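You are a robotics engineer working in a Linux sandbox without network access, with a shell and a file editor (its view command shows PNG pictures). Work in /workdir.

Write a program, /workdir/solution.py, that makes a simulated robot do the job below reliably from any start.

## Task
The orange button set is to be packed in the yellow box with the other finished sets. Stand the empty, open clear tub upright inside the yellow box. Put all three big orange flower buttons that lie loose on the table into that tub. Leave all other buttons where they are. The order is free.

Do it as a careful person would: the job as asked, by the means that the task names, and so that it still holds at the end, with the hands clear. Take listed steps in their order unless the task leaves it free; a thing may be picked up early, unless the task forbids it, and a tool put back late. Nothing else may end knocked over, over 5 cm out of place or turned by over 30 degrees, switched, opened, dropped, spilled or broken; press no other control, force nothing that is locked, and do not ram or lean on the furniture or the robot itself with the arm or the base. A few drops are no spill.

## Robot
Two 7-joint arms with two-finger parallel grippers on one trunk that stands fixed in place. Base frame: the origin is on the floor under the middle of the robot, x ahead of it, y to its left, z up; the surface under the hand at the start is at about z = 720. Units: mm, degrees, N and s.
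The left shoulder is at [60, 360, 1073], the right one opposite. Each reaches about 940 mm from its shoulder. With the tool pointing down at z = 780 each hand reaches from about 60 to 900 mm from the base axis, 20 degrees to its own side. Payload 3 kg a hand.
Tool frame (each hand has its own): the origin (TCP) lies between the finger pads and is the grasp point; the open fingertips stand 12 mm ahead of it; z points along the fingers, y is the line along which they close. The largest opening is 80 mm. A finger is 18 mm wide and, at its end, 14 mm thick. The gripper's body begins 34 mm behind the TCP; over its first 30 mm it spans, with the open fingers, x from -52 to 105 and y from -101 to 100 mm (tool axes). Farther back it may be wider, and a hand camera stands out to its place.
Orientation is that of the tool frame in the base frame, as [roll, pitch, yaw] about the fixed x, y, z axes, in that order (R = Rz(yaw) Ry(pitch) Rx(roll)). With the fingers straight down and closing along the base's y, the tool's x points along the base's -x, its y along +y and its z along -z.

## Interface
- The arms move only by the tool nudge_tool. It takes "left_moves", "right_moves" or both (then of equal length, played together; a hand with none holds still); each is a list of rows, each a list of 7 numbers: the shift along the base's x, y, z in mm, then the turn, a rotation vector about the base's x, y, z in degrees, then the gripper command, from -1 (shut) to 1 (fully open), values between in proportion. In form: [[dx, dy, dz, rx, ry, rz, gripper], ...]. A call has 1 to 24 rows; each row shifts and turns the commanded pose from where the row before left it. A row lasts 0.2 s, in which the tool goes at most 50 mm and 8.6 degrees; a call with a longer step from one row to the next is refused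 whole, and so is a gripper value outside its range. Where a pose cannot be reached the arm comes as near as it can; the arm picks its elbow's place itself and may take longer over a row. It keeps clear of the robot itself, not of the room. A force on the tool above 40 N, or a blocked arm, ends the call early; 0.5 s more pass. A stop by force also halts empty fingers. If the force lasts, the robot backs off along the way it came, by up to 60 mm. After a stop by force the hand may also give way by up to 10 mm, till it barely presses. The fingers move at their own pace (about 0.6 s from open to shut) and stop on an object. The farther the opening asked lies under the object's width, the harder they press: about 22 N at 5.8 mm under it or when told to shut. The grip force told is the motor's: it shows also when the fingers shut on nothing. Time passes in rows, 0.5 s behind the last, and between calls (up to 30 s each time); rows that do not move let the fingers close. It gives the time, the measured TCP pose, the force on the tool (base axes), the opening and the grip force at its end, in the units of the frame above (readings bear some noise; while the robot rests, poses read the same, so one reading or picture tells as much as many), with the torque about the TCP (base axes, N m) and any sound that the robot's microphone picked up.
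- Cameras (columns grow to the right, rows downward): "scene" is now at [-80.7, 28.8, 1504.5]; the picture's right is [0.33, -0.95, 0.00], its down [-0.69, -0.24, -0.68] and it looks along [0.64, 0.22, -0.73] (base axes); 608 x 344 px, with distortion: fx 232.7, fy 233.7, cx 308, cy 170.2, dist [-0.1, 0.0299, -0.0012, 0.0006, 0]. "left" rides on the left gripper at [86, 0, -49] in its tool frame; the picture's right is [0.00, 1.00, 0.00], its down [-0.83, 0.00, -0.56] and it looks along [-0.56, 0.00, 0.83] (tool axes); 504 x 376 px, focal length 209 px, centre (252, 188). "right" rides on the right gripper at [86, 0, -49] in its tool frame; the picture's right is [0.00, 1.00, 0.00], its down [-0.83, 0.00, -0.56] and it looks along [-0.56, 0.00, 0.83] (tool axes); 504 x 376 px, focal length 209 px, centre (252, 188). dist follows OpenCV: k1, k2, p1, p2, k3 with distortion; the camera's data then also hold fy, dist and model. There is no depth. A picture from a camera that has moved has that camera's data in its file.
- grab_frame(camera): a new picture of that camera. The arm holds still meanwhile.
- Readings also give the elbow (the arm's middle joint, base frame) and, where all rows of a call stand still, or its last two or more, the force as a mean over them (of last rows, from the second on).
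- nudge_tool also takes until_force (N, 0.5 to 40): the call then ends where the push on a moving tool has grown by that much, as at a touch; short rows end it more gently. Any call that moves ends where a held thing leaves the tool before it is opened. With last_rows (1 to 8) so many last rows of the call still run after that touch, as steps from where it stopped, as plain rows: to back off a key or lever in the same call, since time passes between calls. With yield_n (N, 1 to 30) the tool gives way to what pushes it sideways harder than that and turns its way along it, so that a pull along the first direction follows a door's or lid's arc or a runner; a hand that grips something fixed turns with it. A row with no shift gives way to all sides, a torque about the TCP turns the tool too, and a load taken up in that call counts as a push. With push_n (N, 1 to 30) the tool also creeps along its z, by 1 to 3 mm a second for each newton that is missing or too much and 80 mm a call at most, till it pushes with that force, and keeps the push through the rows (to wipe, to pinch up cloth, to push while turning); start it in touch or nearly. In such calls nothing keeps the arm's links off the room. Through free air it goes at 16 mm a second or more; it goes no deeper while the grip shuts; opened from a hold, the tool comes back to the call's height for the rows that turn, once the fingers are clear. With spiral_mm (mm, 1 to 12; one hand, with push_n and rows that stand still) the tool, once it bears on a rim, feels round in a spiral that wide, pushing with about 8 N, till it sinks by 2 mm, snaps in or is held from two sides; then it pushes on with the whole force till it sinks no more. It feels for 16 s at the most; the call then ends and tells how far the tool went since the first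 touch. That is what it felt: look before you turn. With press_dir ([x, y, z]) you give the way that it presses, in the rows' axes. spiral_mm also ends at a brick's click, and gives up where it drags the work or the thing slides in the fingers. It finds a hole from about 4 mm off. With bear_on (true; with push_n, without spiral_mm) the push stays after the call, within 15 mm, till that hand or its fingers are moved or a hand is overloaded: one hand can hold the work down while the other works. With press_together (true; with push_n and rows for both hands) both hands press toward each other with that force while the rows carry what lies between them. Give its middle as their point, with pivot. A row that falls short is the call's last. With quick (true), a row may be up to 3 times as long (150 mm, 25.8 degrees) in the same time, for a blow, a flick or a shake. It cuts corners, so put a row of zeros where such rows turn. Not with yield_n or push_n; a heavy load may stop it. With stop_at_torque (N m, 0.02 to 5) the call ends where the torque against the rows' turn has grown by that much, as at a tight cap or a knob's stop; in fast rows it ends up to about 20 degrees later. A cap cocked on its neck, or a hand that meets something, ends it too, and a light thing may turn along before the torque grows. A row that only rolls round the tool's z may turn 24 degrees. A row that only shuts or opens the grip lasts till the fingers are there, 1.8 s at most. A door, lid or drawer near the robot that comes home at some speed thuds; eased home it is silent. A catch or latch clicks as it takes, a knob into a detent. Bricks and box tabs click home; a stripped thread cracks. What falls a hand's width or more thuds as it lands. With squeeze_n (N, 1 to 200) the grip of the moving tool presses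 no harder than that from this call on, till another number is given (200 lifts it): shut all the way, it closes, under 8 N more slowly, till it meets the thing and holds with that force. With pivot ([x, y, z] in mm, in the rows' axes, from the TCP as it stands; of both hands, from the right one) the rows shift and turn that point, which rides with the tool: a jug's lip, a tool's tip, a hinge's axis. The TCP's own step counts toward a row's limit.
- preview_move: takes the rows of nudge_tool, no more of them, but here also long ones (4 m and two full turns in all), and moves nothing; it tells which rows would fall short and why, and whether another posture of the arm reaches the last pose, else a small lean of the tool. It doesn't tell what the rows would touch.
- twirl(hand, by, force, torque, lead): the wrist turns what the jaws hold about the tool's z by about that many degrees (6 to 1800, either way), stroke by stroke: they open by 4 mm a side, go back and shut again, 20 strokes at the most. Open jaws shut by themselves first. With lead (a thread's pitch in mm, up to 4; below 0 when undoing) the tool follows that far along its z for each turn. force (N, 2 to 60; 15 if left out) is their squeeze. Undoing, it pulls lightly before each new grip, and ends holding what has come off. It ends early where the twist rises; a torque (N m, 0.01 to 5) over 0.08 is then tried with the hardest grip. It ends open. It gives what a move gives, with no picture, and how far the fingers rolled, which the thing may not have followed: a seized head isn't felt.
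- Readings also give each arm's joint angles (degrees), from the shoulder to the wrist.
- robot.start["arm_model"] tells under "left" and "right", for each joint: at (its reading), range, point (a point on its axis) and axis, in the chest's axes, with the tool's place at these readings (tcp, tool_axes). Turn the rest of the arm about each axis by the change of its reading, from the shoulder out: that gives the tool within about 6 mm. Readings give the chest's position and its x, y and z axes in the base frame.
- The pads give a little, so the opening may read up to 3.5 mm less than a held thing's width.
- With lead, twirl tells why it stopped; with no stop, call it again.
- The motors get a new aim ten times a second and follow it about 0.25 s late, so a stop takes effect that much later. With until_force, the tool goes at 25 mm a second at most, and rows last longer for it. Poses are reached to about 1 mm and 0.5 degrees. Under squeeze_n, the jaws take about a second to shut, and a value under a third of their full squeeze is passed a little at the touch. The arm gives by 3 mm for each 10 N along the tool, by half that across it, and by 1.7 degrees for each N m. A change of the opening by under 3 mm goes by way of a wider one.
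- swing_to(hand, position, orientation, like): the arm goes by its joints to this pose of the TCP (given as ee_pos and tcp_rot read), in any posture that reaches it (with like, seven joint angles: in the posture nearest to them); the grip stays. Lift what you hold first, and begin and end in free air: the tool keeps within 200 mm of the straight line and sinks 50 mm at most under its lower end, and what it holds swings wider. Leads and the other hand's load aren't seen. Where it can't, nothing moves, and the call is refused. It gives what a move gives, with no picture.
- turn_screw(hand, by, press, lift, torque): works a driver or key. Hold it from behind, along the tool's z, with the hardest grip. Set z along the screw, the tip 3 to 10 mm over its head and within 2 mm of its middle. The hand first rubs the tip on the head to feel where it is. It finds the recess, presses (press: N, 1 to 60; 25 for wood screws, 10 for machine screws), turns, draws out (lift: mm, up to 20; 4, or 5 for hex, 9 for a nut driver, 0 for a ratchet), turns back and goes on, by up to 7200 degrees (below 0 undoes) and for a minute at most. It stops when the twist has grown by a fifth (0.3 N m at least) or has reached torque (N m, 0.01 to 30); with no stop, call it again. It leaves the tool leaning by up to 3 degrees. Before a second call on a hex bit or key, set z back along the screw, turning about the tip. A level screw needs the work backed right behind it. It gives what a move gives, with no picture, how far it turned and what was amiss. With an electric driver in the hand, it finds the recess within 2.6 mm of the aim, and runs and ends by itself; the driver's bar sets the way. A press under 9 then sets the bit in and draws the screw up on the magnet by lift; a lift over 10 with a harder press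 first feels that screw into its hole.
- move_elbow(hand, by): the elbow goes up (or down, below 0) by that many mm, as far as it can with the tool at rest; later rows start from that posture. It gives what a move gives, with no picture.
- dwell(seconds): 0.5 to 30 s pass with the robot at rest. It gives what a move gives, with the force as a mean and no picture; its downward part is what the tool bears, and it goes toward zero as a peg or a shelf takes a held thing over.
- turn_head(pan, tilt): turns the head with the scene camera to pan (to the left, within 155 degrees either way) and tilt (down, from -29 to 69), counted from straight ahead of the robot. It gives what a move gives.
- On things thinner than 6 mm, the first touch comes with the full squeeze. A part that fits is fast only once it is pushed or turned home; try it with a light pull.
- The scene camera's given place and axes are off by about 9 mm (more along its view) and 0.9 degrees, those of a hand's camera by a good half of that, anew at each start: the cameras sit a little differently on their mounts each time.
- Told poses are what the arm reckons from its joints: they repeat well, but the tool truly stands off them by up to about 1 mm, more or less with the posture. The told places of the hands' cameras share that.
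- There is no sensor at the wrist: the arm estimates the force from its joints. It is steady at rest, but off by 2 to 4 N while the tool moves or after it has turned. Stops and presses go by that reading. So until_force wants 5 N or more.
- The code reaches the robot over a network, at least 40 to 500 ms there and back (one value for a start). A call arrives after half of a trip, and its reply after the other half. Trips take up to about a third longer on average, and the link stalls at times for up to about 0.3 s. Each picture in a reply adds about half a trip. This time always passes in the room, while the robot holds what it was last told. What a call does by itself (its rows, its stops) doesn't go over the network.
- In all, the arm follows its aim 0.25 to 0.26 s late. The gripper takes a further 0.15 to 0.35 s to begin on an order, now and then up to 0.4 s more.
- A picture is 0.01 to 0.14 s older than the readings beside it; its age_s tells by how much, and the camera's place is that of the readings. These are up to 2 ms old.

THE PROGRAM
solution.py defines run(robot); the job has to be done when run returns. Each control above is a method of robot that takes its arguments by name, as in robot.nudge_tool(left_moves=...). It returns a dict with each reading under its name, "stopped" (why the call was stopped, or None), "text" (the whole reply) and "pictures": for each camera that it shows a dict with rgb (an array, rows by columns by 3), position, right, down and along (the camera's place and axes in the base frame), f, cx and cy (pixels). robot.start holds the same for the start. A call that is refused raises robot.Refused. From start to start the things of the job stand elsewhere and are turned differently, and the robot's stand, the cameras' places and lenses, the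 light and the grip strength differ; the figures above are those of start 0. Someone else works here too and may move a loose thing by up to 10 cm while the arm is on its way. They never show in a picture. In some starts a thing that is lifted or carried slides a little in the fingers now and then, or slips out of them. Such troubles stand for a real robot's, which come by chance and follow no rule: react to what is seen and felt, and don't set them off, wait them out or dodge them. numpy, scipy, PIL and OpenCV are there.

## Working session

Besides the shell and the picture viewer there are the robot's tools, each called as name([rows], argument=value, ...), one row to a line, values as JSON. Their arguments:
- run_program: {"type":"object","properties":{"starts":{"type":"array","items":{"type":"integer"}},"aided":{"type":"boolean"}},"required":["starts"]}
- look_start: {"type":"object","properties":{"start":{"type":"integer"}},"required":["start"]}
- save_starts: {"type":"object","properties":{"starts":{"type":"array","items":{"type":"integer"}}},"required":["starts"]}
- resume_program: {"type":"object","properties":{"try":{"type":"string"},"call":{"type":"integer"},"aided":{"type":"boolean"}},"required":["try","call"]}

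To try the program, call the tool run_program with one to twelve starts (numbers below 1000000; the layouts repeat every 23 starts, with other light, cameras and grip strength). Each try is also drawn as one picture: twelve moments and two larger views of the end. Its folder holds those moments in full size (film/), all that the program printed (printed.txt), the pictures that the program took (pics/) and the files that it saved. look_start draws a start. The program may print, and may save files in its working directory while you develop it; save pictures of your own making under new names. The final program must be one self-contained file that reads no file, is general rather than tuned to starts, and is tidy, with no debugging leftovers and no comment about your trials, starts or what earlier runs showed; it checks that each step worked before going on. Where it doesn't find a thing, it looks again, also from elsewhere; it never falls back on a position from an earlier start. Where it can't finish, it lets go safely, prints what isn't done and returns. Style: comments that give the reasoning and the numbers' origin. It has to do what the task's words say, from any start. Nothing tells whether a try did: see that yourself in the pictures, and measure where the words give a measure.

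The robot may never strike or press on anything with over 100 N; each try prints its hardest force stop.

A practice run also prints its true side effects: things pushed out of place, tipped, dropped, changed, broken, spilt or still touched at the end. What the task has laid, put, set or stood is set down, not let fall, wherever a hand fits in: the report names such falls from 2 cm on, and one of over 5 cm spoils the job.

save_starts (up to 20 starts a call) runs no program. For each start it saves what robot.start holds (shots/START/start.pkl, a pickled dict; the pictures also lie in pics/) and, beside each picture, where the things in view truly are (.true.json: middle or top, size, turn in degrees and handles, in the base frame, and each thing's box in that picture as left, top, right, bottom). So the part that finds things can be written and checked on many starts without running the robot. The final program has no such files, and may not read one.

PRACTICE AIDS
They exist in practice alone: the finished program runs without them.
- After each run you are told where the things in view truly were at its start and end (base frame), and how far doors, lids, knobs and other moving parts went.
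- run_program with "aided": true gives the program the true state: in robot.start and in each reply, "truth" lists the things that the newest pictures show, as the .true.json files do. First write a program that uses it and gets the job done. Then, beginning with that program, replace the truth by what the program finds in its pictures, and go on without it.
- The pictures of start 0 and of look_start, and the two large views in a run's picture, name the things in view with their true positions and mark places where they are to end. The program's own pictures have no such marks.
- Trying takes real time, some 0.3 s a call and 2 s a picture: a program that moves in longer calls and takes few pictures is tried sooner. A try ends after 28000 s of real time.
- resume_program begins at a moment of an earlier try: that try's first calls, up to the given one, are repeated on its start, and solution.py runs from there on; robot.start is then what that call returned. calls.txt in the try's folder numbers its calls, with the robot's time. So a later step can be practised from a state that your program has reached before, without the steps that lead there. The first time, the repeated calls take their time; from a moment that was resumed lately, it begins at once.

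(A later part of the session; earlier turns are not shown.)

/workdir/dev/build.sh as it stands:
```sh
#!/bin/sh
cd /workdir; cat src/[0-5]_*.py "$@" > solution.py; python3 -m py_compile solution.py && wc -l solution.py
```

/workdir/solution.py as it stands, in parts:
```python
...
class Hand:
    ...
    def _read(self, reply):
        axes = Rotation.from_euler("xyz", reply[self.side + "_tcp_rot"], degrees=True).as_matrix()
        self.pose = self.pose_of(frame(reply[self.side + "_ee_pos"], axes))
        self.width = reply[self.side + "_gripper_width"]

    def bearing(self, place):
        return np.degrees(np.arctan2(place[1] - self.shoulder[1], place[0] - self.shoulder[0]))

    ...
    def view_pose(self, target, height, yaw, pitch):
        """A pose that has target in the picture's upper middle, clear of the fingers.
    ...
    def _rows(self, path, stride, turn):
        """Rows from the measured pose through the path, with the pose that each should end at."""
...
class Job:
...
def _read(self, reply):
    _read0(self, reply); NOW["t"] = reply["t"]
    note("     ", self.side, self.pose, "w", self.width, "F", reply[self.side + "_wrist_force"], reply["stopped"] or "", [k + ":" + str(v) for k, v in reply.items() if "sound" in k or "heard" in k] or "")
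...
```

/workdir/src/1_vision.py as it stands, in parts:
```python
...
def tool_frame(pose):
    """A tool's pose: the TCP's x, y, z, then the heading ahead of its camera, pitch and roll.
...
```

```bash
cd /workdir; grep -A60 -m1 "> pick_button" runs/012_start14/notes.txt | cut -c1-200 | head -32; echo; grep -B12 -m1 "! pick_button" runs/012_start14/notes.txt | cut -c1-200; grep "plan_pick\|< survey" runs/012_start14/notes.txt | cut -c1-200; tail -22 runs/012_start14/notes.txt | cut -c1-200 | head -12;  tail -3 runs/012_start14/calls.txt | cut -c1-600
```

```text
  38.4 > pick_button
  44.5       right [ 595.4 -388.6  791.4  -59.9   -0.2    0.1] w 36.3 F [1.5, 1.6, 0.5]  
  44.5   look 9 pick_button right T tub [([282.0, -161.0, 740.0], 69.0, 0, [720.0, 760.0])] B [[596.0, -388.0, 722.0], [497.0, 38.0, 722.0]]
  45.5       right [ 596.  -386.4  772.   -60.4    0.1   -0.2] w 36.3 F [1.8, 0.9, 1.2]  
  49.0       right [ 596.1 -386.7  735.4  -59.9    0.2   -0.1] w 36.3 F [-0.4, -0.1, 1.9] stopped in row 14 (right hand): the force on the tool changed by as much as was asked; the commanded pose now 
  49.9       right [ 596.  -386.8  735.5  -59.9    0.2   -0.1] w 36.3 F [-0.5, -0.2, 0.6]  
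  53.1       right [ 596.  -386.8  735.5  -59.9    0.2   -0.1] w 0.0 F [-1.0, -0.1, -0.1]  
  54.5       right [ 596.  -386.8  735.5  -59.9    0.2   -0.1] w 36.0 F [-1.3, -0.5, -0.1]  
  54.5 ! pick_button the fingers did not get hold of a button
  54.5 > free_hands
  56.1       right [ 595.1 -386.3  859.6  -59.9    0.1   -0.1] w 36.0 F [-0.9, -1.6, 0.8]  
  56.1 > survey
  58.6       right [ 380.1 -410.2 1000.1    0.2   -0.1    0.2] w 36.0 F [-1.5, -1.3, -1.6]  
  60.6       left [ 428.5  129.5 1041.4    0.    24.1   -0.4] w 79.9 F [0.8, 2.8, -1.6]  
  60.6   look 10 take_views left
  62.7       left [640.8 141.  989.8  -0.3  14.9   0.3] w 79.9 F [-0.8, 0.4, 0.5]  
  62.7   look 11 take_views left
  65.4       left [ 380.   409.1 1000.7    0.1    0.1    0. ] w 79.9 F [-1.1, 0.4, -0.1]  
  67.1       right [ 428.9 -240.3 1040.3   -0.2   24.     0.1] w 79.9 F [-2.2, -4.0, -1.4]  
  67.1   look 12 take_views right
  69.3       right [ 640.  -269.3  990.1    0.2   15.1   -0.2] w 79.9 F [-2.9, -1.9, -1.9]  
  69.3   look 13 take_views right
  69.3 > inspect_tub
  78.5       right [ 311.8 -132.1  855.2   41.9   20.     0.3] w 79.9 F [-5.1, -3.8, -3.0]  
  78.5   look 14 inspect_tub right T tub [([282.0, -161.0, 740.0], 69.0, 0, [720.0, 760.0])] B [[497.0, 38.0, 722.0], [574.0, -240.0, 722.0]]
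  78.5 < see_tub True [ 281.8 -160.2  720.    69.3    0.     0. ] tilt 0.0 [0.94, 0.94, 0.94]
  78.5 < inspect_tub True packed 0
  78.5 < survey box [645.6 124.6 720.    2.7   0.    0. ] stock [ 643.2 -515.9  720.   177.4    0.     0. ] loose [ 574.5 -239.7  596.4 -386.9  497.2   37.5] up [ 0. -1. -0.]
  78.5 < plan_pick ('right', array([ 596.4, -386.9,  732. ,  -90. ,    0. ,    0. ]))
  78.5 > pick_button
  85.5       right [ 597.5 -386.6  792.9  -90.     0.1   -0.4] w 36.3 F [-0.2, 0.5, 0.7]  
  85.5   look 15 pick_button right T tub [([282.0, -161.0, 740.0], 69.0, 0, [720.0, 760.0])] B [[596.0, -388.0, 722.0], [497.0, 38.0, 722.0], [574.0, -240.0, 722.0]]

  38.4 < see_tub True [ 282.  -160.4  720.    69.5    0.     0. ] tilt 0.0 [0.93, 0.93, 0.93]
  38.4 < inspect_tub True packed 0
  38.4 < survey box [645.  124.6 720.    2.4   0.    0. ] stock [ 642.4 -515.5  720.   177.     0.     0. ] loose [ 573.8 -240.   595.7 -387.   496.8   38.1] up [ 0. -1. -0.]
  38.4 < plan_pick ('right', array([ 595.7, -387. ,  732. ,  -60. ,    0. ,    0. ]))
  38.4 > pick_button
  44.5       right [ 595.4 -388.6  791.4  -59.9   -0.2    0.1] w 36.3 F [1.5, 1.6, 0.5]  
  44.5   look 9 pick_button right T tub [([282.0, -161.0, 740.0], 69.0, 0, [720.0, 760.0])] B [[596.0, -388.0, 722.0], [497.0, 38.0, 722.0]]
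  45.5       right [ 596.  -386.4  772.   -60.4    0.1   -0.2] w 36.3 F [1.8, 0.9, 1.2]  
  49.0       right [ 596.1 -386.7  735.4  -59.9    0.2   -0.1] w 36.3 F [-0.4, -0.1, 1.9] stopped in row 14 (right hand): the force on the tool changed by as much as was asked; the commanded pose now 
  49.9       right [ 596.  -386.8  735.5  -59.9    0.2   -0.1] w 36.3 F [-0.5, -0.2, 0.6]  
  53.1       right [ 596.  -386.8  735.5  -59.9    0.2   -0.1] w 0.0 F [-1.0, -0.1, -0.1]  
  54.5       right [ 596.  -386.8  735.5  -59.9    0.2   -0.1] w 36.0 F [-1.3, -0.5, -0.1]  
  54.5 ! pick_button the fingers did not get hold of a button
  38.4 < survey box [645.  124.6 720.    2.4   0.    0. ] stock [ 642.4 -515.5  720.   177.     0.     0. ] loose [ 573.8 -240.   595.7 -387.   496.8   38.1] up [ 0. -1. -0.]
  38.4 < plan_pick ('right', array([ 595.7, -387. ,  732. ,  -60. ,    0. ,    0. ]))
  78.5 < survey box [645.6 124.6 720.    2.7   0.    0. ] stock [ 643.2 -515.9  720.   177.4    0.     0. ] loose [ 574.5 -239.7  596.4 -386.9  497.2   37.5] up [ 0. -1. -0.]
  78.5 < plan_pick ('right', array([ 596.4, -386.9,  732. ,  -90. ,    0. ,    0. ]))
 121.0 < survey box [645.1 125.  720.    2.8   0.    0. ] stock [ 642.6 -515.7  720.    -2.9    0.     0. ] loose [ 574.1 -239.8  595.1 -386.8  496.6   38.1] up [ 0. -1. -0.]
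 121.0 < plan_pick ('right', array([ 597.6, -388.3,  733.8,  -30. ,  -14. ,    0. ]))
 154.4 < plan_pick ('right', array([ 574.1, -239.8,  732. ,  160. ,    0. ,    0. ]))
 184.2       right [ 265.  -161.2  797.8  159.2    0.1   -0.1] w 25.7 F [-1.1, 1.8, 0.0]  
 184.2 > inspect_tub
 186.9       right [ 291.8 -147.2  828.1   93.4   10.8    0.1] w 79.9 F [-0.3, 0.6, 1.3]  
 186.9 ! inspect_tub the right hand did not get there: out of reach
 186.9 > free_hands
 187.8       right [ 290.7 -148.1  834.1   93.5   10.3    0.2] w 79.9 F [0.1, 0.5, 1.9]  
 187.8 ! free_hands the right hand did not get there: out of reach
 187.8 > free_hands
 188.6       right [ 290.4 -148.9  838.8   93.4    9.9    0.9] w 79.9 F [-0.2, 1.1, 1.1]  
 188.6 ! free_hands the right hand did not get there: out of reach
 188.6 > free_hands
 189.4       right [ 290.3 -149.8  841.7   93.4    9.9    0.9] w 79.9 F [0.0, 1.7, 1.0]  
101 191.0 s nudge_tool
102 192.0 s nudge_tool
103 193.1 s nudge_tool
```

```bash
cd /workdir; grep -h "stopped in row" -B1 -A2 runs/012_start*/notes.txt | cut -c1-112 | head -48; sed -n '/ 40.4 > pick_button/,/look 9/p' runs/012_start0/notes.txt | cut -c1-120;  sed -n '/126.6 < plan_carry None/,/265.5/p' runs/012_start0/notes.txt | cut -c1-170 | head -34
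```

```text
  62.6       left [ 485.9 -126.4  772.4 -170.    -0.1    0. ] w 35.6 F [-1.5, -4.1, 2.3]  
  66.7       left [ 484.6 -127.   732.2 -170.    -0.1    0. ] w 35.6 F [0.0, -0.1, 0.6] stopped in row 16 (left 
  67.7       left [ 484.8 -127.1  733.4 -170.    -0.1    0. ] w 35.6 F [-0.3, 0.2, 0.2]  
  70.5       left [ 484.5 -127.1  732.5 -170.     0.4    0. ] w 18.2 F [1.1, -1.2, 0.1]  
--
 101.9       left [397.1 144.3 771.7 -80.1   0.   -0.2] w 35.6 F [-0.9, 2.6, 0.6]  
 105.8       left [397.8 144.2 732.3 -80.1   0.   -0.1] w 35.6 F [-1.1, -1.8, 0.8] stopped in row 15 (left hand)
 106.9       left [397.6 144.1 733.3 -80.1   0.   -0.1] w 35.6 F [0.0, -0.2, 0.9]  
 108.9       left [397.4 143.8 733.3 -80.1  -0.1   0.2] w 17.5 F [-0.4, -0.6, -0.7]  
--
 244.1       right [ 479.7 -193.2  771.2   89.9    0.     0. ] w 36.3 F [1.4, 1.2, 1.7]  
 247.9       right [ 480.9 -192.5  731.8   89.9    0.     0. ] w 36.3 F [0.4, -0.5, 0.3] stopped in row 15 (righ
 248.9       right [ 481.  -192.7  732.8   89.9    0.     0. ] w 36.3 F [0.5, -0.8, 0.2]  
 251.4       right [ 480.8 -192.5  732.9   89.9    0.     0. ] w 18.2 F [-0.3, -0.6, 0.9]  
--
 283.4       right [ 335.5 -154.5  775.    60.     0.2    9.3] w 2.3 F [-0.4, -1.1, 1.2]  
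 285.7       right [ 335.3 -153.8  765.6   59.9   -0.2    9. ] w 2.3 F [-1.1, -0.6, 0.2] stopped in row 7 (right
 287.3       right [ 335.4 -153.8  765.6   59.9   -0.2    9. ] w 14.2 F [-0.7, -0.5, 0.0]  
 289.1       right [ 331.3 -152.4  789.6   59.9   -0.2    8.9] w 14.2 F [0.3, 0.1, -2.1]  
--
 334.9       right [448.  -99.7 774.5  90.1   0.1   8.8] w 2.3 F [0.1, 1.2, 0.9]  
 337.4       right [448.  -99.9 764.   90.1   0.    9.3] w 2.3 F [-0.7, -0.8, 0.8] stopped in row 8 (right hand)
 339.0       right [448.  -99.9 764.   90.1   0.    9.3] w 14.2 F [-0.1, -0.8, 0.1]  
 341.0       right [443.6 -99.6 788.9  90.   -0.1   9.3] w 14.2 F [1.1, -1.8, -0.7]  
--
 492.0       right [ 327.7 -179.7  775.5   90.     0.1    8.8] w 2.3 F [-0.1, -0.3, 0.0]  
 496.0       right [ 328.  -179.6  760.4   90.    -0.1    9.4] w 2.3 F [1.6, 0.3, 0.2] stopped in row 10 (right 
 497.8       right [ 328.1 -180.6  759.7   90.     0.1    8.9] w 14.5 F [2.7, 0.9, -0.5]  
 500.6       right [ 324.3 -180.2  785.3   89.9    0.1    8.9] w 14.5 F [2.8, 0.1, -1.6]  
--
 549.9       right [ 448.2 -100.1  775.3   89.7    0.1    8.9] w 2.3 F [0.0, 0.2, 0.7]  
 553.0       right [ 448.5 -100.1  761.    89.7    0.1    9. ] w 2.3 F [-0.5, -0.4, 1.6] stopped in row 10 (righ
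 554.8       right [ 448.5 -100.1  761.1   89.7    0.1    9. ] w 14.2 F [0.1, -0.3, 0.6]  
 556.7       right [ 444.5 -100.1  785.5   89.7    0.     9. ] w 14.2 F [1.3, -1.1, -0.1]  
--
  45.5       right [ 596.  -386.4  772.   -60.4    0.1   -0.2] w 36.3 F [1.8, 0.9, 1.2]  
  49.0       right [ 596.1 -386.7  735.4  -59.9    0.2   -0.1] w 36.3 F [-0.4, -0.1, 1.9] stopped in row 14 (rig
  49.9       right [ 596.  -386.8  735.5  -59.9    0.2   -0.1] w 36.3 F [-0.5, -0.2, 0.6]  
  53.1       right [ 596.  -386.8  735.5  -59.9    0.2   -0.1] w 0.0 F [-1.0, -0.1, -0.1]  
--
  86.5       right [ 596.1 -386.6  772.3  -89.9   -0.3    0.1] w 36.3 F [0.5, -0.4, 0.9]  
  90.1       right [ 596.9 -386.8  735.3  -89.9    0.1    0.2] w 36.3 F [-1.2, -0.1, 1.0] stopped in row 14 (rig
  90.9       right [ 596.2 -386.5  735.6  -89.8    0.1    0.1] w 36.3 F [-1.4, 0.9, -0.9]  
  93.9       right [ 596.2 -386.7  735.6  -89.9    0.1    0.2] w 0.0 F [-1.7, 1.0, -0.3]  
--
 128.1       right [ 597.2 -387.4  772.9  -29.7  -14.     0.2] w 40.6 F [-2.6, 0.1, -1.6]  
 131.9       right [ 598.2 -387.3  735.2  -29.8  -14.     0.3] w 36.3 F [-0.1, 1.2, 1.7] stopped in row 15 (righ
 132.8       right [ 598.1 -387.4  735.3  -29.8  -14.     0.3] w 36.3 F [0.3, 0.0, 0.0]  
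  40.4 > pick_button
  61.1       left [ 486.2 -125.3  791.7 -170.1   -0.2    0. ] w 35.6 F [-2.7, -4.2, 0.9]  
  61.1   look 9 pick_button left T tub [([369.0, -98.0, 740.0], -81.0, 0, [720.0, 760.0])] B [[481.0, -192.0, 722.0], [4
 126.6 < plan_carry None
 126.6 < plan_carry (array([52.,  0., 40.]), np.float64(-0.9876883405951378), array([ 500., -100.,  720.,  150.,    0.,    0.]))
 126.6 > pick_tub
 193.1       left [ 360.1  -38.6  809.5 -171.6    0.1   -9.3] w 26.1 F [-0.4, -0.6, -1.0]  
 193.1   look 15 pick_tub left T tub [([369.0, -98.0, 740.0], -81.0, 0, [720.0, 760.0])] B [[481.0, -192.0, 722.0], [357.0, -106.0, 724.0], [386.0, -101.0, 724.0]]
 193.1 < see_tub True [369.5 -98.7 720.   98.    0.    0. ] tilt 0.0 [0.82, 0.37, 0.37]
 195.7       left [ 361.6  -43.6  784.2 -172.1   -0.1   -8.8] w 26.1 F [1.7, -0.2, 1.4]  
 198.1       left [ 362.7  -46.7  760.5 -172.1   -0.1   -8.8] w 26.1 F [0.3, 1.4, -1.7]  
 199.7       left [ 362.8  -46.8  760.8 -172.    -0.1   -8.9] w 2.3 F [0.3, 2.0, -0.1]  
 200.9       left [ 362.4  -45.8  780.  -172.1   -0.1   -8.8] w 2.3 F [1.1, 1.5, -2.6]  
 203.4       left [ 455.3  -74.6  780.5 -120.     0.2   -9.4] w 2.3 F [-1.1, 1.6, -0.8]  
 203.4 > let_go_of_tub
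 204.6       left [ 454.9  -74.1  775.1 -120.1    0.    -8.7] w 2.3 F [0.1, 1.9, -0.1]  
 207.4       left [ 455.   -74.5  760.7 -119.8   -0.2   -9.1] w 2.3 F [1.0, 0.1, 4.0]  
 208.9       left [ 454.5  -73.8  759.5 -119.8   -0.2   -9.1] w 14.2 F [0.7, 1.5, 0.3]  
 210.9       left [ 451.3  -72.5  784.1 -119.9   -0.2   -9.1] w 14.2 F [0.8, 0.1, -1.8]  
 211.9       left [ 450.6  -71.7  823.6 -119.8   -0.2   -9.1] w 14.2 F [0.5, 0.5, -2.3]  
 211.9 ! shift_tub the tub had to be moved for the hands to get on
 211.9 > free_hands
 213.3       left [ 451.2  -71.8  860.5 -119.8   -0.2   -9.1] w 14.2 F [1.6, 1.4, -0.7]  
 213.3 > survey
 218.2       left [ 428.3  129.5 1041.2   -0.4   23.9    0.2] w 79.9 F [1.1, 1.8, 0.2]  
 218.2   look 16 take_views left
 220.9       left [640.  139.8 989.5   0.3  15.2  -0.2] w 79.9 F [0.9, 3.3, 1.0]  
 220.9   look 17 take_views left
 224.8       left [ 381.1  410.3 1000.4   -0.1    0.1   -0. ] w 79.9 F [1.4, 3.2, -0.3]  
 226.6       right [ 428.6 -240.2 1040.3   -0.    24.     0.2] w 79.9 F [1.2, 1.0, -0.5]  
 226.6   look 18 take_views right
 229.4       right [ 640.7 -270.7  989.9   -0.2   15.1   -0. ] w 79.9 F [0.4, 1.8, 0.6]  
 229.4   look 19 take_views right
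 229.4 > inspect_tub
 236.6       right [532.  -76.4 854.5  31.3  20.   -0.4] w 79.9 F [1.5, 0.2, 1.2]  
 236.6   look 20 inspect_tub right T tub [([497.0, -101.0, 740.0], -30.0, 0, [720.0, 760.0])] B [[481.0, -192.0, 722.0], [495.0, -116.0, 724.0], [509.0, -91.0, 724.0]]
 236.6 < see_tub True [497.  -99.9 720.  150.5   0.    0. ] tilt 0.0 [0.91, 0.91, 0.91]
```

```bash
cd /workdir; python3 - <<'E'
import pickle,numpy as np
s=pickle.load(open('shots/0/start.pkl','rb'))
for h in ('left','right'):
    m=s['arm_model'][h]
    print(h, m.keys() if isinstance(m,dict) else type(m)); print(m)
print(s['text'][:1500])
E
```

```text
left dict_keys(['at', 'range', 'point', 'axis', 'slides', 'tcp', 'tool_axes'])
{'at': [12.04, 4.51, 6.07, 112.91, -0.52, 62.61, 18.34], 'range': [[-164.0, 164.0], [-99.0, 99.0], [-164.0, 164.0], [6.0, 174.0], [-164.0, 164.0], [-33.0, 179.0], [-209.0, 119.0]], 'point': [[60.0, 360.0, 0.0], [60.0, 360.0, 0.0], [84.3, 354.8, 315.0], [162.4, 329.2, 308.6], [522.4, 210.8, 205.2], [522.4, 210.8, 205.2], [605.9, 183.1, 98.2]], 'axis': [[0.0, 0.0, -1.0], [0.2086, 0.978, 0.0], [-0.0768, 0.0164, -0.9969], [0.3105, 0.9506, -0.0083], [-0.8428, 0.2793, 0.46], [0.3144, 0.9493, -0.0003], [0.0001, 0.0003, 1.0]], 'slides': [False, False, False, False, False, False, False], 'tcp': [605.9, 183.1, -1.8], 'tool_axes': [[-1.0, -0.0002, 0.0001], [-0.0002, 1.0, -0.0002], [-0.0001, -0.0003, -1.0]]}
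right dict_keys(['at', 'range', 'point', 'axis', 'slides', 'tcp', 'tool_axes'])
{'at': [7.38, -22.83, 4.62, 144.63, 2.29, 58.21, 10.56], 'range': [[-164.0, 164.0], [-99.0, 99.0], [-164.0, 164.0], [6.0, 174.0], [-164.0, 164.0], [-33.0, 179.0], [-209.0, 119.0]], 'point': [[60.0, -360.0, 0.0], [60.0, -360.0, 0.0], [-61.6, -375.8, 291.2], [12.7, -359.4, 323.1], [375.6, -288.9, 190.6], [375.6, -288.9, 190.6], [462.0, -272.7, 83.5]], 'axis': [[0.0, 0.0, 1.0], [-0.1285, 0.9917, 0.0], [-0.3848, -0.0499, 0.9216], [-0.2017, 0.9789, -0.0313], [0.8352, 0.1552, -0.5277], [-0.1812, 0.9835, 0.0026], [-0.0015, 0.0024, -1.0]], 'slides': [False, False, False, False, False, False, False], 'tcp': [461.8, -272.4, -16.5], 'tool_axes': [[-1.0, 0.0021, 0.0015], [0.0021, 1.0, 0.0024], [-0.0015, 0.0024, -1.0]]}
t: 0.0
left_ee_pos: [605.8, 182.9, 1071.2]
left_tcp_rot: [180.0, 0.0, 180.0]
left_wrist_force: [0.0, 0.0, 0.0]
left_moment: [0.0, 0.0, 0.0]
left_gripper_width: 79.9
left_gripper_force: 0.2
left_joint angles: [12.0, 4.5, 6.1, 112.9, -0.5, 62.6, 18.3]
left_elbow: [162.9, 329.0, 1382.1]
right_ee_pos: [461.7, -272.6, 1056.7]
right_tcp_rot: [179.9, -0.1, 179.9]
right_wrist_force: [0.0, 0.0, 0.0]
right_moment: [0.0, 0.0, 0.0]
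right_gripper_width: 79.9
right_gripper_force: 0.0
right_joint angles: [7.4, -22.8, 4.6, 144.6, 2.3, 58.2, 10.6]
right_elbow: [13.0, -359.2, 1396.1]
chest position: [-0.2, -0.0, 1072.8]
chest axes: [[1.0, -0.0002, 0.0], [0.0002, 1.0, 0.0], [0.0, 0.0, 1.0]]
head pan, tilt: [19.0, 47.2]
```

```bash
cd /workdir; tail -14 runs/012_start14/calls.txt | tr '\n' ';'; cp solution.py dev/last.py; cat > dev/exp1.py <<'E'

def run(robot):
    np.set_printoptions(suppress=True, precision=1, linewidth=200)
    j = Job(robot); h = j.hands["right"]; h.opening = 80
    print(h.pose, robot.start["right_joint angles"], robot.start["right_elbow"])
    goal = h.view_pose(np.array([282., -161, 720]), 210, h.bearing([282, -161]), 20); print(goal)
    rows, _ = h._rows([goal], 48, 8.4)
    print(robot.preview_move(right_moves=rows)["text"][:700])
    r = robot.nudge_tool(right_moves=rows); print(r["text"][:400]); print(r["right_joint angles"], r["right_elbow"], r["right_ee_pos"], r["right_tcp_rot"])
    h._read(r)
    h = j.hands["left"]
    for path in ([np.r_[486, -126, 792, -170, 0, 0], np.r_[486, -126, 732, -170, 0, 0]], [np.r_[481, -192, 792, -60, 0, 0], np.r_[481, -192, 732, -60, 0, 0]], [np.r_[590, 180, 860, -86, 0, 9], np.r_[590, 180, 780, -86, 0, 9]]):
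        for st in ((250, 60), (100, 20)):
            rows, _ = h._rows(path, *st); print(len(rows), robot.preview_move(left_moves=rows)["text"][:500])
E
dev/build.sh dev/exp1.py
```

```text
90 175.8 s nudge_tool;91 175.9 s grab_frame;92 177.5 s nudge_tool;93 180.6 s nudge_tool;94 181.8 s nudge_tool;95 184.2 s nudge_tool;96 186.9 s nudge_tool;97 187.8 s nudge_tool;98 188.6 s nudge_tool;99 189.4 s nudge_tool;100 190.2 s nudge_tool;101 191.0 s nudge_tool;102 192.0 s nudge_tool;103 193.1 s nudge_tool;1139 solution.py
```

resume_program(try="012_start14", call=95)

```text
start 14: the program ran to its end; ended at 188 s after 8 calls; force stops 0; side effects: none; picture: runs/013_start14/film.png
truly, at the start (base frame, mm): sorting tub middle [282.0, -161.0, 740.0], turned 159.0 degrees; yellow box top [645.0, 124.0, 722.0], turned 93.0 degrees; 20 mm spare flower button middle [596.0, -388.0, 722.0], turned 62.0 degrees; 20 mm spare flower button middle [497.0, 38.0, 722.0], turned 133.0 degrees; 20 mm spare flower button middle [574.0, -240.0, 722.0], turned 11.0 degrees; 12 mm button middle [595.0, 123.0, 733.0], turned 104.0 degrees; yellow box middle [645.0, 124.0, 761.0], turned 93.0 degrees; green button bag middle [598.0, 124.0, 732.0], its own corners [[623.0, 82.0, 738.0], [647.0, 127.0, 729.0], [578.0, 163.0, 726.0], [554.0, 118.0, 736.0]], 100% lying open; black button bag middle [601.0, 103.0, 726.0], its own corners [[565.0, 136.0, 724.0], [556.0, 85.0, 726.0], [632.0, 71.0, 729.0], [641.0, 122.0, 727.0]], 100% lying open; mint button bag middle [603.0, 119.0, 729.0], its own corners [[580.0, 162.0, 723.0], [554.0, 118.0, 732.0], [621.0, 79.0, 734.0], [647.0, 124.0, 729.0]], 100% lying open; empty zip bag middle [618.0, -19.0, 723.0], its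 own corners [[595.0, 25.0, 720.0], [569.0, -20.0, 721.0], [636.0, -59.0, 723.0], [663.0, -14.0, 723.0]], 100% lying open; empty zip bag middle [612.0, -26.0, 722.0], its own corners [[566.0, -10.0, 720.0], [577.0, -61.0, 721.0], [653.0, -43.0, 723.0], [642.0, 7.0, 723.0]], 100% lying open; silver button bag middle [652.0, 136.0, 732.0], its own corners [[603.0, 145.0, 730.0], [622.0, 98.0, 743.0], [694.0, 125.0, 736.0], [676.0, 172.0, 724.0]], 100% lying open; orange button bag middle [655.0, 112.0, 728.0], its own corners [[607.0, 118.0, 722.0], [628.0, 71.0, 726.0], [698.0, 103.0, 734.0], [677.0, 150.0, 729.0]], 100% lying open; empty zip bag middle [638.0, -18.0, 721.0], its own corners [[641.0, 31.0, 721.0], [596.0, 7.0, 720.0], [632.0, -62.0, 721.0], [678.0, -38.0, 721.0]], 100% lying open; 18 mm spare button middle [480.0, -290.0, 722.0], turned -90.0 degrees
truly, at the end (base frame, mm): sorting tub middle [282.0, -161.0, 740.0], turned 159.0 degrees; yellow box top [645.0, 124.0, 722.0], turned 93.0 degrees; 20 mm spare flower button middle [299.0, -174.0, 724.0], turned -113.0 degrees; 20 mm spare flower button middle [497.0, 38.0, 722.0], turned 133.0 degrees; 20 mm spare flower button middle [267.0, -161.0, 724.0], turned 10.0 degrees; 18 mm spare button middle [480.0, -290.0, 722.0], turned -90.0 degrees; empty zip bag middle [612.0, -26.0, 722.0], its own corners [[566.0, -10.0, 720.0], [577.0, -61.0, 721.0], [653.0, -43.0, 723.0], [642.0, 7.0, 723.0]], 100% lying open; empty zip bag middle [618.0, -19.0, 723.0], its own corners [[595.0, 25.0, 720.0], [569.0, -20.0, 721.0], [636.0, -59.0, 723.0], [663.0, -14.0, 723.0]], 100% lying open; empty zip bag middle [646.0, -92.0, 721.0], its own corners [[601.0, -111.0, 721.0], [644.0, -141.0, 721.0], [688.0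, -77.0, 721.0], [646.0, -47.0, 724.0]], 100% lying open; empty zip bag middle [638.0, -18.0, 721.0], its own corners [[641.0, 31.0, 721.0], [596.0, 7.0, 720.0], [632.0, -62.0, 721.0], [678.0, -38.0, 721.0]], 100% lying open; 12.5 mm button middle [573.0, -391.0, 722.0], turned -50.0 degrees; 12 mm button middle [579.0, 95.0, 724.0], turned 106.0 degrees; 12 mm button middle [574.0, 107.0, 724.0], turned 99.0 degrees; unzipped bag middle [649.0, -277.0, 721.0], its own corners [[669.0, -232.0, 721.0], [617.0, -239.0, 720.0], [628.0, -316.0, 721.0], [679.0, -309.0, 721.0]], 100% lying open; 12 mm button middle [592.0, 93.0, 724.0], turned 96.0 degrees; empty zip bag middle [655.0, -14.0, 721.0], its own corners [[609.0, -32.0, 720.0], [650.0, -64.0, 720.0], [697.0, -1.0, 720.0], [656.0, 30.0, 721.0]], 100% lying open
[ 264.9 -161.2  797.9  159.2    0.1   -0.1] [78.6, 22.5, -45.6, 149.4, -131.6, -21.3, 9.6] [151.9, -200.9, 1342.8]
[ 313.3 -133.   854.5   41.9   20.     0. ]
right hand would fall short: row 10, 11, 12, 13, 14, 15, 16, 17 (row 10: joint 5, 6, 7 at its end (1 is at the shoulder); short by 4.0 mm and 4.0 degrees; another posture of the arm reaches the last pose)
t: 187.0
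left_ee_pos: [380.7, 409.0, 999.6]
left_tcp_rot: [179.9, 0.1, -179.9]
left_wrist_force: [1.2, 1.5, -0.7]
left_moment: [-0.06, 0.14, 0.04]
left_gripper_width: 79.9
left_gripper_force: 0.1
left_joint angles: [14.5, -38.6, -24.7, 163.1, -18.9, 54.3, 6.0]
left_elbow: [-65.9, 428.0, 1366.9]
right_ee_pos: [291.2, -146.2, 827.7]
right_tcp_rot: [179.9, -10.8, -86.2]
right_wrist_force: [-1.0, 0.4,
[82.9, 26.9, -39.9, 134.4, -163.5, -32.8, 116.9] [137.0, -168.0, 1326.1] [291.2, -146.2, 827.7] [179.9, -10.8, -86.2]
4 left hand would fall short: row 3, 4 (row 3: the arm would meet the other arm; short by 96.0 mm and 28.0 degrees; no clear posture reaches the last pose from here; it does with the tool turned by [-15.0, -3.0, 0.0] degrees about the base axes)
10 left hand would fall short: row 8, 9, 10 (row 8: the arm would meet the other arm; short by 31.0 mm and 9.0 degrees; no clear posture reaches the last pose from here; it does with the tool turned by [-15.0, -3.0, 0.0] degrees about the base axes)
4 left hand would fall short: row 2, 3, 4 (row 2: the arm would meet the other arm; short by 68.0 mm and 6.0 degrees; no clear posture reaches the last pose from here)
8 left hand would fall short: row 4, 5, 6, 7, 8 (row 4: the arm would meet the other arm; short by 7.0 mm and 1.0 degrees; no clear posture reaches the last pose from here)
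3 every row is in reach
6 every row is in reach
```

```bash
cd /workdir; cat > dev/exp1.py <<'E'

def run(robot):
    np.set_printoptions(suppress=True, precision=0, linewidth=200)
    j = Job(robot); R, L = j.hands["right"], j.hands["left"]
    out = open("notes.txt", "w")
    def show(h, r, tag=""):
        h._read(r); print(tag, round(r["t"], 1), h.pose, np.array(r[h.side + "_joint angles"]), np.array(r[h.side + "_elbow"]), (r["stopped"] or "")[:40], "SHORT" if "short" in r["text"] else "", file=out, flush=True)
    def go(h, goal, n=6):
        rows, _ = h._rows([np.array(goal, float)], 48, 8.4)
        for i in range(0, len(rows), n): show(h, robot.nudge_tool(**{h.side + "_moves": rows[i:i + n]}))
    def swing(h, goal):
        goal = np.array(goal, float); b = h.bearing(goal)
        rot = Rotation.from_matrix(tool_frame(goal)[:3, :3]).as_euler("xyz", degrees=True)
        try: show(h, robot.swing_to(hand=h.side, position=goal[:3].tolist(), orientation=rot.tolist(), like=[float(-h.sign * b), 10, 0, 120, 0, 30, float(h.sign * (goal[3] - b))]), "swing")
        except robot.Refused as e: print("refused", e, file=out)
    case = [t for t in robot.start["truth"] if t["name"] == "sorting tub"][0]["centre"][0]
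    swing(L, L.rest)
    if case == 282:
        go(R, [574, -240, 790, 160, 0, 0]); go(R, [265, -161, 782, 159, 0, 0], 3); go(R, [265, -161, 830, 159, 0, 0])
        swing(R, [330, -161, 950, 40, 0, 0]); go(R, [265, -161, 782, 44, 0, 0]); go(R, [265, -161, 782, -40, 0, 0], 4); go(R, [265, -161, 900, -40, 0, 0])
    else:
        swing(R, [574, -240, 900, 160, 0, 0]); go(R, [574, -240, 790, 160, 0, 0]); go(R, [265, -161, 782, 159, 0, 0], 3); go(R, [265, -161, 900, 159, 0, 0])
        swing(R, [574, -240, 900, 13, 0, 0]); go(R, [574, -240, 790, 13, 0, 0]); go(R, [265, -161, 782, 44, 0, 0], 3); go(R, [265, -161, 900, 44, 0, 0])
        swing(R, R.rest)
E
dev/build.sh dev/exp1.py
```

```text
1149 solution.py
```

run_program(starts=[14,0], aided=true)

```text
start 14: the program ran to its end; ended at 30 s after 15 calls; force stops 0; side effects: none; picture: runs/014_start14/film.png
truly, at the start (base frame, mm): sorting tub middle [282.0, -161.0, 740.0], turned 159.0 degrees; yellow box top [645.0, 124.0, 722.0], turned 93.0 degrees; 20 mm spare flower button middle [596.0, -388.0, 722.0], turned 62.0 degrees; 20 mm spare flower button middle [497.0, 38.0, 722.0], turned 133.0 degrees; 20 mm spare flower button middle [574.0, -240.0, 722.0], turned 11.0 degrees; 12 mm button middle [595.0, 123.0, 733.0], turned 104.0 degrees; yellow box middle [645.0, 124.0, 761.0], turned 93.0 degrees; green button bag middle [598.0, 124.0, 732.0], its own corners [[623.0, 82.0, 738.0], [647.0, 127.0, 729.0], [578.0, 163.0, 726.0], [554.0, 118.0, 736.0]], 100% lying open; black button bag middle [601.0, 103.0, 726.0], its own corners [[565.0, 136.0, 724.0], [556.0, 85.0, 726.0], [632.0, 71.0, 729.0], [641.0, 122.0, 727.0]], 100% lying open; mint button bag middle [603.0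, 119.0, 729.0], its own corners [[580.0, 162.0, 723.0], [554.0, 118.0, 732.0], [621.0, 79.0, 734.0], [647.0, 124.0, 729.0]], 100% lying open; empty zip bag middle [618.0, -19.0, 723.0], its own corners [[595.0, 25.0, 720.0], [569.0, -20.0, 721.0], [636.0, -59.0, 723.0], [663.0, -14.0, 723.0]], 100% lying open; empty zip bag middle [612.0, -26.0, 722.0], its own corners [[566.0, -10.0, 720.0], [577.0, -61.0, 721.0], [653.0, -43.0, 723.0], [642.0, 7.0, 723.0]], 100% lying open; silver button bag middle [652.0, 136.0, 732.0], its own corners [[603.0, 145.0, 730.0], [622.0, 98.0, 743.0], [694.0, 125.0, 736.0], [676.0, 172.0, 724.0]], 100% lying open; orange button bag middle [655.0, 112.0, 728.0], its own corners [[607.0, 118.0, 722.0], [628.0, 71.0, 726.0], [698.0, 103.0, 734.0], [677.0, 150.0, 729.0]], 100% lying open; empty zip bag middle [638.0, -18.0, 721.0], its own corners [[641.0, 31.0, 721.0], [596.0, 7.0, 720.0], [632.0, -62.0, 721.0], [678.0, -38.0, 721.0]], 100% lying open; 18 mm spare button middle [480.0, -290.0, 722.0], turned -90.0 degrees
truly, at the end (base frame, mm): sorting tub middle [277.0, -160.0, 740.0], turned 158.0 degrees; yellow box top [645.0, 124.0, 722.0], turned 93.0 degrees; 20 mm spare flower button middle [596.0, -388.0, 722.0], turned 62.0 degrees; 20 mm spare flower button middle [497.0, 38.0, 722.0], turned 133.0 degrees; 20 mm spare flower button middle [541.0, -151.0, 722.0], turned 19.0 degrees; 18 mm spare button middle [480.0, -290.0, 722.0], turned -90.0 degrees; empty zip bag middle [612.0, -26.0, 722.0], its own corners [[566.0, -10.0, 720.0], [577.0, -61.0, 721.0], [653.0, -43.0, 723.0], [642.0, 7.0, 723.0]], 100% lying open; empty zip bag middle [618.0, -19.0, 723.0], its own corners [[595.0, 25.0, 720.0], [569.0, -20.0,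 721.0], [636.0, -59.0, 723.0], [663.0, -14.0, 723.0]], 100% lying open; 12.5 mm button middle [566.0, -393.0, 722.0], turned -50.0 degrees; empty zip bag middle [646.0, -92.0, 721.0], its own corners [[601.0, -111.0, 721.0], [644.0, -141.0, 721.0], [688.0, -77.0, 721.0], [646.0, -47.0, 724.0]], 100% lying open; empty zip bag middle [638.0, -18.0, 721.0], its own corners [[641.0, 31.0, 721.0], [596.0, 7.0, 720.0], [632.0, -62.0, 721.0], [678.0, -38.0, 721.0]], 100% lying open; unzipped bag middle [649.0, -277.0, 721.0], its own corners [[669.0, -232.0, 721.0], [617.0, -239.0, 720.0], [628.0, -316.0, 721.0], [679.0, -309.0, 721.0]], 100% lying open; 12 mm button middle [595.0, 123.0, 733.0], turned 104.0 degrees; green button bag middle [598.0, 124.0, 732.0], its own corners [[623.0, 82.0, 738.0], [647.0, 127.0, 729.0], [578.0, 163.0, 726.0], [554.0, 118.0, 736.0]], 100% lying open

start 0: the program ran to its end; ended at 34 s after 14 calls; force stops 0; side effects: none; picture: runs/014_start0/film.png
truly, at the start (base frame, mm): sorting tub middle [369.0, -98.0, 740.0], turned -171.0 degrees; yellow box top [642.0, 171.0, 722.0], turned -86.0 degrees; 20 mm spare flower button middle [481.0, -192.0, 722.0], turned -166.0 degrees; 20 mm spare flower button middle [486.0, -126.0, 722.0], turned -66.0 degrees; yellow box middle [642.0, 171.0, 761.0], turned -86.0 degrees; silver button bag middle [636.0, 159.0, 732.0], its own corners [[684.0, 151.0, 730.0], [665.0, 197.0, 743.0], [593.0, 169.0, 736.0], [612.0, 123.0, 724.0]], 100% lying open; 12 mm domed button middle [633.0, 164.0, 732.0], turned -77.0 degrees; 12 mm button middle [596.0, 185.0, 729.0], turned -59.0 degrees; 12 mm button middle [607.0, 182.0, 729.0], turned -59.0 degrees; 12 mm button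 middle [600.0, 172.0, 729.0], turned -75.0 degrees; 18 mm spare button middle [530.0, -240.0, 722.0], turned -90.0 degrees; 12 mm button middle [603.0, 195.0, 727.0], turned -52.0 degrees; grey button bag middle [612.0, 168.0, 727.0], its own corners [[622.0, 216.0, 724.0], [574.0, 199.0, 732.0], [600.0, 126.0, 727.0], [648.0, 143.0, 722.0]], 100% lying open; orange button bag middle [632.0, 183.0, 728.0], its own corners [[680.0, 177.0, 722.0], [658.0, 224.0, 726.0], [589.0, 191.0, 734.0], [610.0, 144.0, 729.0]], 100% lying open; 12 mm domed button middle [642.0, 156.0, 729.0], turned -77.0 degrees; 12 mm button middle [614.0, 198.0, 725.0], turned -74.0 degrees
truly, at the end (base frame, mm): sorting tub middle [369.0, -98.0, 740.0], turned -171.0 degrees; yellow box top [642.0, 171.0, 722.0], turned -86.0 degrees; 20 mm spare flower button middle [481.0, -192.0, 722.0], turned -166.0 degrees; 20 mm spare flower button middle [486.0, -126.0, 722.0], turned -66.0 degrees; 18 mm spare button middle [530.0, -240.0, 722.0], turned -90.0 degrees; 15 mm domed button middle [635.0, -489.0, 727.0], turned -26.0 degrees; 15 mm button middle [648.0, -476.0, 730.0], turned 48.0 degrees; 12 mm button middle [584.0, 191.0, 724.0], turned -67.0 degrees; 12 mm button middle [577.0, 181.0, 724.0], turned -80.0 degrees; mixed button tub middle [693.0, -467.0, 745.0], turned -93.0 degrees; 12 mm button middle [603.0, 195.0, 727.0], turned -52.0 degrees; 12 mm button middle [596.0, 185.0, 729.0], turned -59.0 degrees; 12 mm button middle [577.0, 169.0, 724.0], turned -68.0 degrees; 12 mm button middle [588.0, 173.0, 724.0], turned -89.0 degrees; 12 mm button middle [614.0, 198.0, 725.0], turned -74.0 degrees; 12 mm button middle [607.0, 182.0, 729.0], turned -59.0 degrees
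```

```bash
cd /workdir; for d in runs/014_*; do echo $d; cat $d/notes.txt; done
```

```text
runs/014_start0
swing 2.3 [ 380.  410. 1000.   -0.    0.   -0.] [ -8. -36.  -0. 164.  -0.  52.  -9.] [ -58.  343. 1377.]  
swing 7.0 [ 574. -240.  900.  160.    0.   -0.] [   7.   12.    6.  132.   -3.   37. -145.] [ 202. -334. 1366.]  
 8.4 [ 574. -240.  790.  160.   -0.    0.] [   5.   27.    8.  130.   -8.   23. -141.] [ 274. -332. 1318.]  
 10.6 [ 443. -206.  787.  159.   -0.    0.] [  11.   16.    8.  152.  -11.   12. -130.] [ 222. -316. 1353.]  
 12.2 [ 310. -173.  783.  159.    0.    0.] [  30.    9.    3.  169.  -13.    2. -114.] [ 172. -290. 1372.]  
 14.0 [ 265. -160.  781.  159.   -0.    0.] [  42.    8.   -2.  173.  -13.   -2. -106.] [ 156. -277. 1374.]  
 18.9 [ 265. -160.  900.  159.    0.    0.] [ 164.   78. -101.  169.   77.   80. -165.] [-211. -196. 1155.]  
swing 24.5 [ 574. -240.  900.   13.    0.    0.] [ 19.  12.  -6. 132.   2.  37.  -2.] [ 199. -320. 1366.]  
 25.9 [ 574. -240.  790.   13.    0.    0.] [ 18.  27.  -4. 130.   5.  23.  -3.] [ 267. -299. 1318.]  
 27.4 [ 441. -206.  786.   26.   -0.    0.] [ 23.  16.  -1. 153.   1.  11.  -5.] [ 214. -295. 1354.]  
 28.8 [ 308. -173.  783.   39.   -0.    0.] [ 38.   9.  -2. 170.  -4.   1.   1.] [ 166. -282. 1372.]  
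 29.8 [ 264. -162.  782.   44.   -0.    0.] [ 45.   8.  -2. 174.  -4.  -2.   4.] [ 151. -273. 1374.]  
 31.3 [ 264. -162.  797.   44.   -0.    0.] [ 18.   4.  18. 174. -27.   3.  19.] [ 146. -305. 1383.]  SHORT
swing 33.4 [ 380. -410. 1000.    0.   -0.   -0.] [ -8. -36.  -1. 164.  -0.  52.  -9.] [ -57. -344. 1377.]  
runs/014_start14
swing 1.9 [380. 410. 999.  -0.   0.   0.] [ -8. -36.  -0. 164.  -0.  52.  -9.] [ -57.  343. 1378.]  
 3.7 [ 468. -340.  968.   48.    0.   -0.] [  7. -15.  -5. 152.  -2.  43. -44.] [  59. -367. 1400.]  
 5.5 [ 514. -297.  891.   96.    0.    0.] [ 13.   3.  -5. 146.   0.  31. -88.] [ 159. -344. 1384.]  
 7.4 [ 559. -254.  815.  144.   -0.   -0.] [   9.   21.    3.  135.   -3.   24. -130.] [ 247. -327. 1338.]  
 8.4 [ 575. -240.  789.  160.    0.    0.] [   6.   27.    6.  130.   -7.   23. -142.] [ 274. -327. 1318.]  
 10.4 [ 443. -207.  786.  160.    0.   -0.] [  15.   16.    5.  152.   -7.   12. -133.] [ 220. -309. 1353.]  
 11.7 [ 310. -172.  783.  159.    0.    0.] [  32.    9.    1.  169.  -12.    1. -113.] [ 171. -288. 1372.]  
 12.5 [ 266. -162.  781.  159.    0.   -0.] [  43.    8.   -3.  173.  -13.   -2. -106.] [ 155. -277. 1374.]  
 16.9 [ 264. -159.  830.  159.    0.    0.] [ 160.   23.  -96.  171.   64.   26. -157.] [ -21. -244. 1367.]  
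swing 22.2 [ 330. -160.  950.   40.    0.   -0.] [  0. -33.  41. 164.  30.  46. -25.] [ -59. -307. 1373.]  
 24.4 [ 266. -162.  782.   44.   -0.    0.] [-41. -38. 111. 165.  91.  34. -59.] [ -52. -159. 1305.]  
 25.9 [ 266. -161.  782.   14.    0.   -0.] [-42. -37. 111. 164.  90.  34. -29.] [ -50. -159. 1306.]  
 27.3 [ 266. -160.  782.  -17.   -0.    0.] [-42. -37. 112. 164.  90.  34.   2.] [ -50. -159. 1306.]  
 28.5 [ 266. -161.  782.  -40.    0.   -0.] [-42. -37. 111. 164.  90.  34.  24.] [ -48. -159. 1307.]  
 29.8 [ 264. -161.  900.  -40.    0.   -0.] [ -6. -50.  67. 171.  61.  54.  44.] [-153. -262. 1301.]  
```

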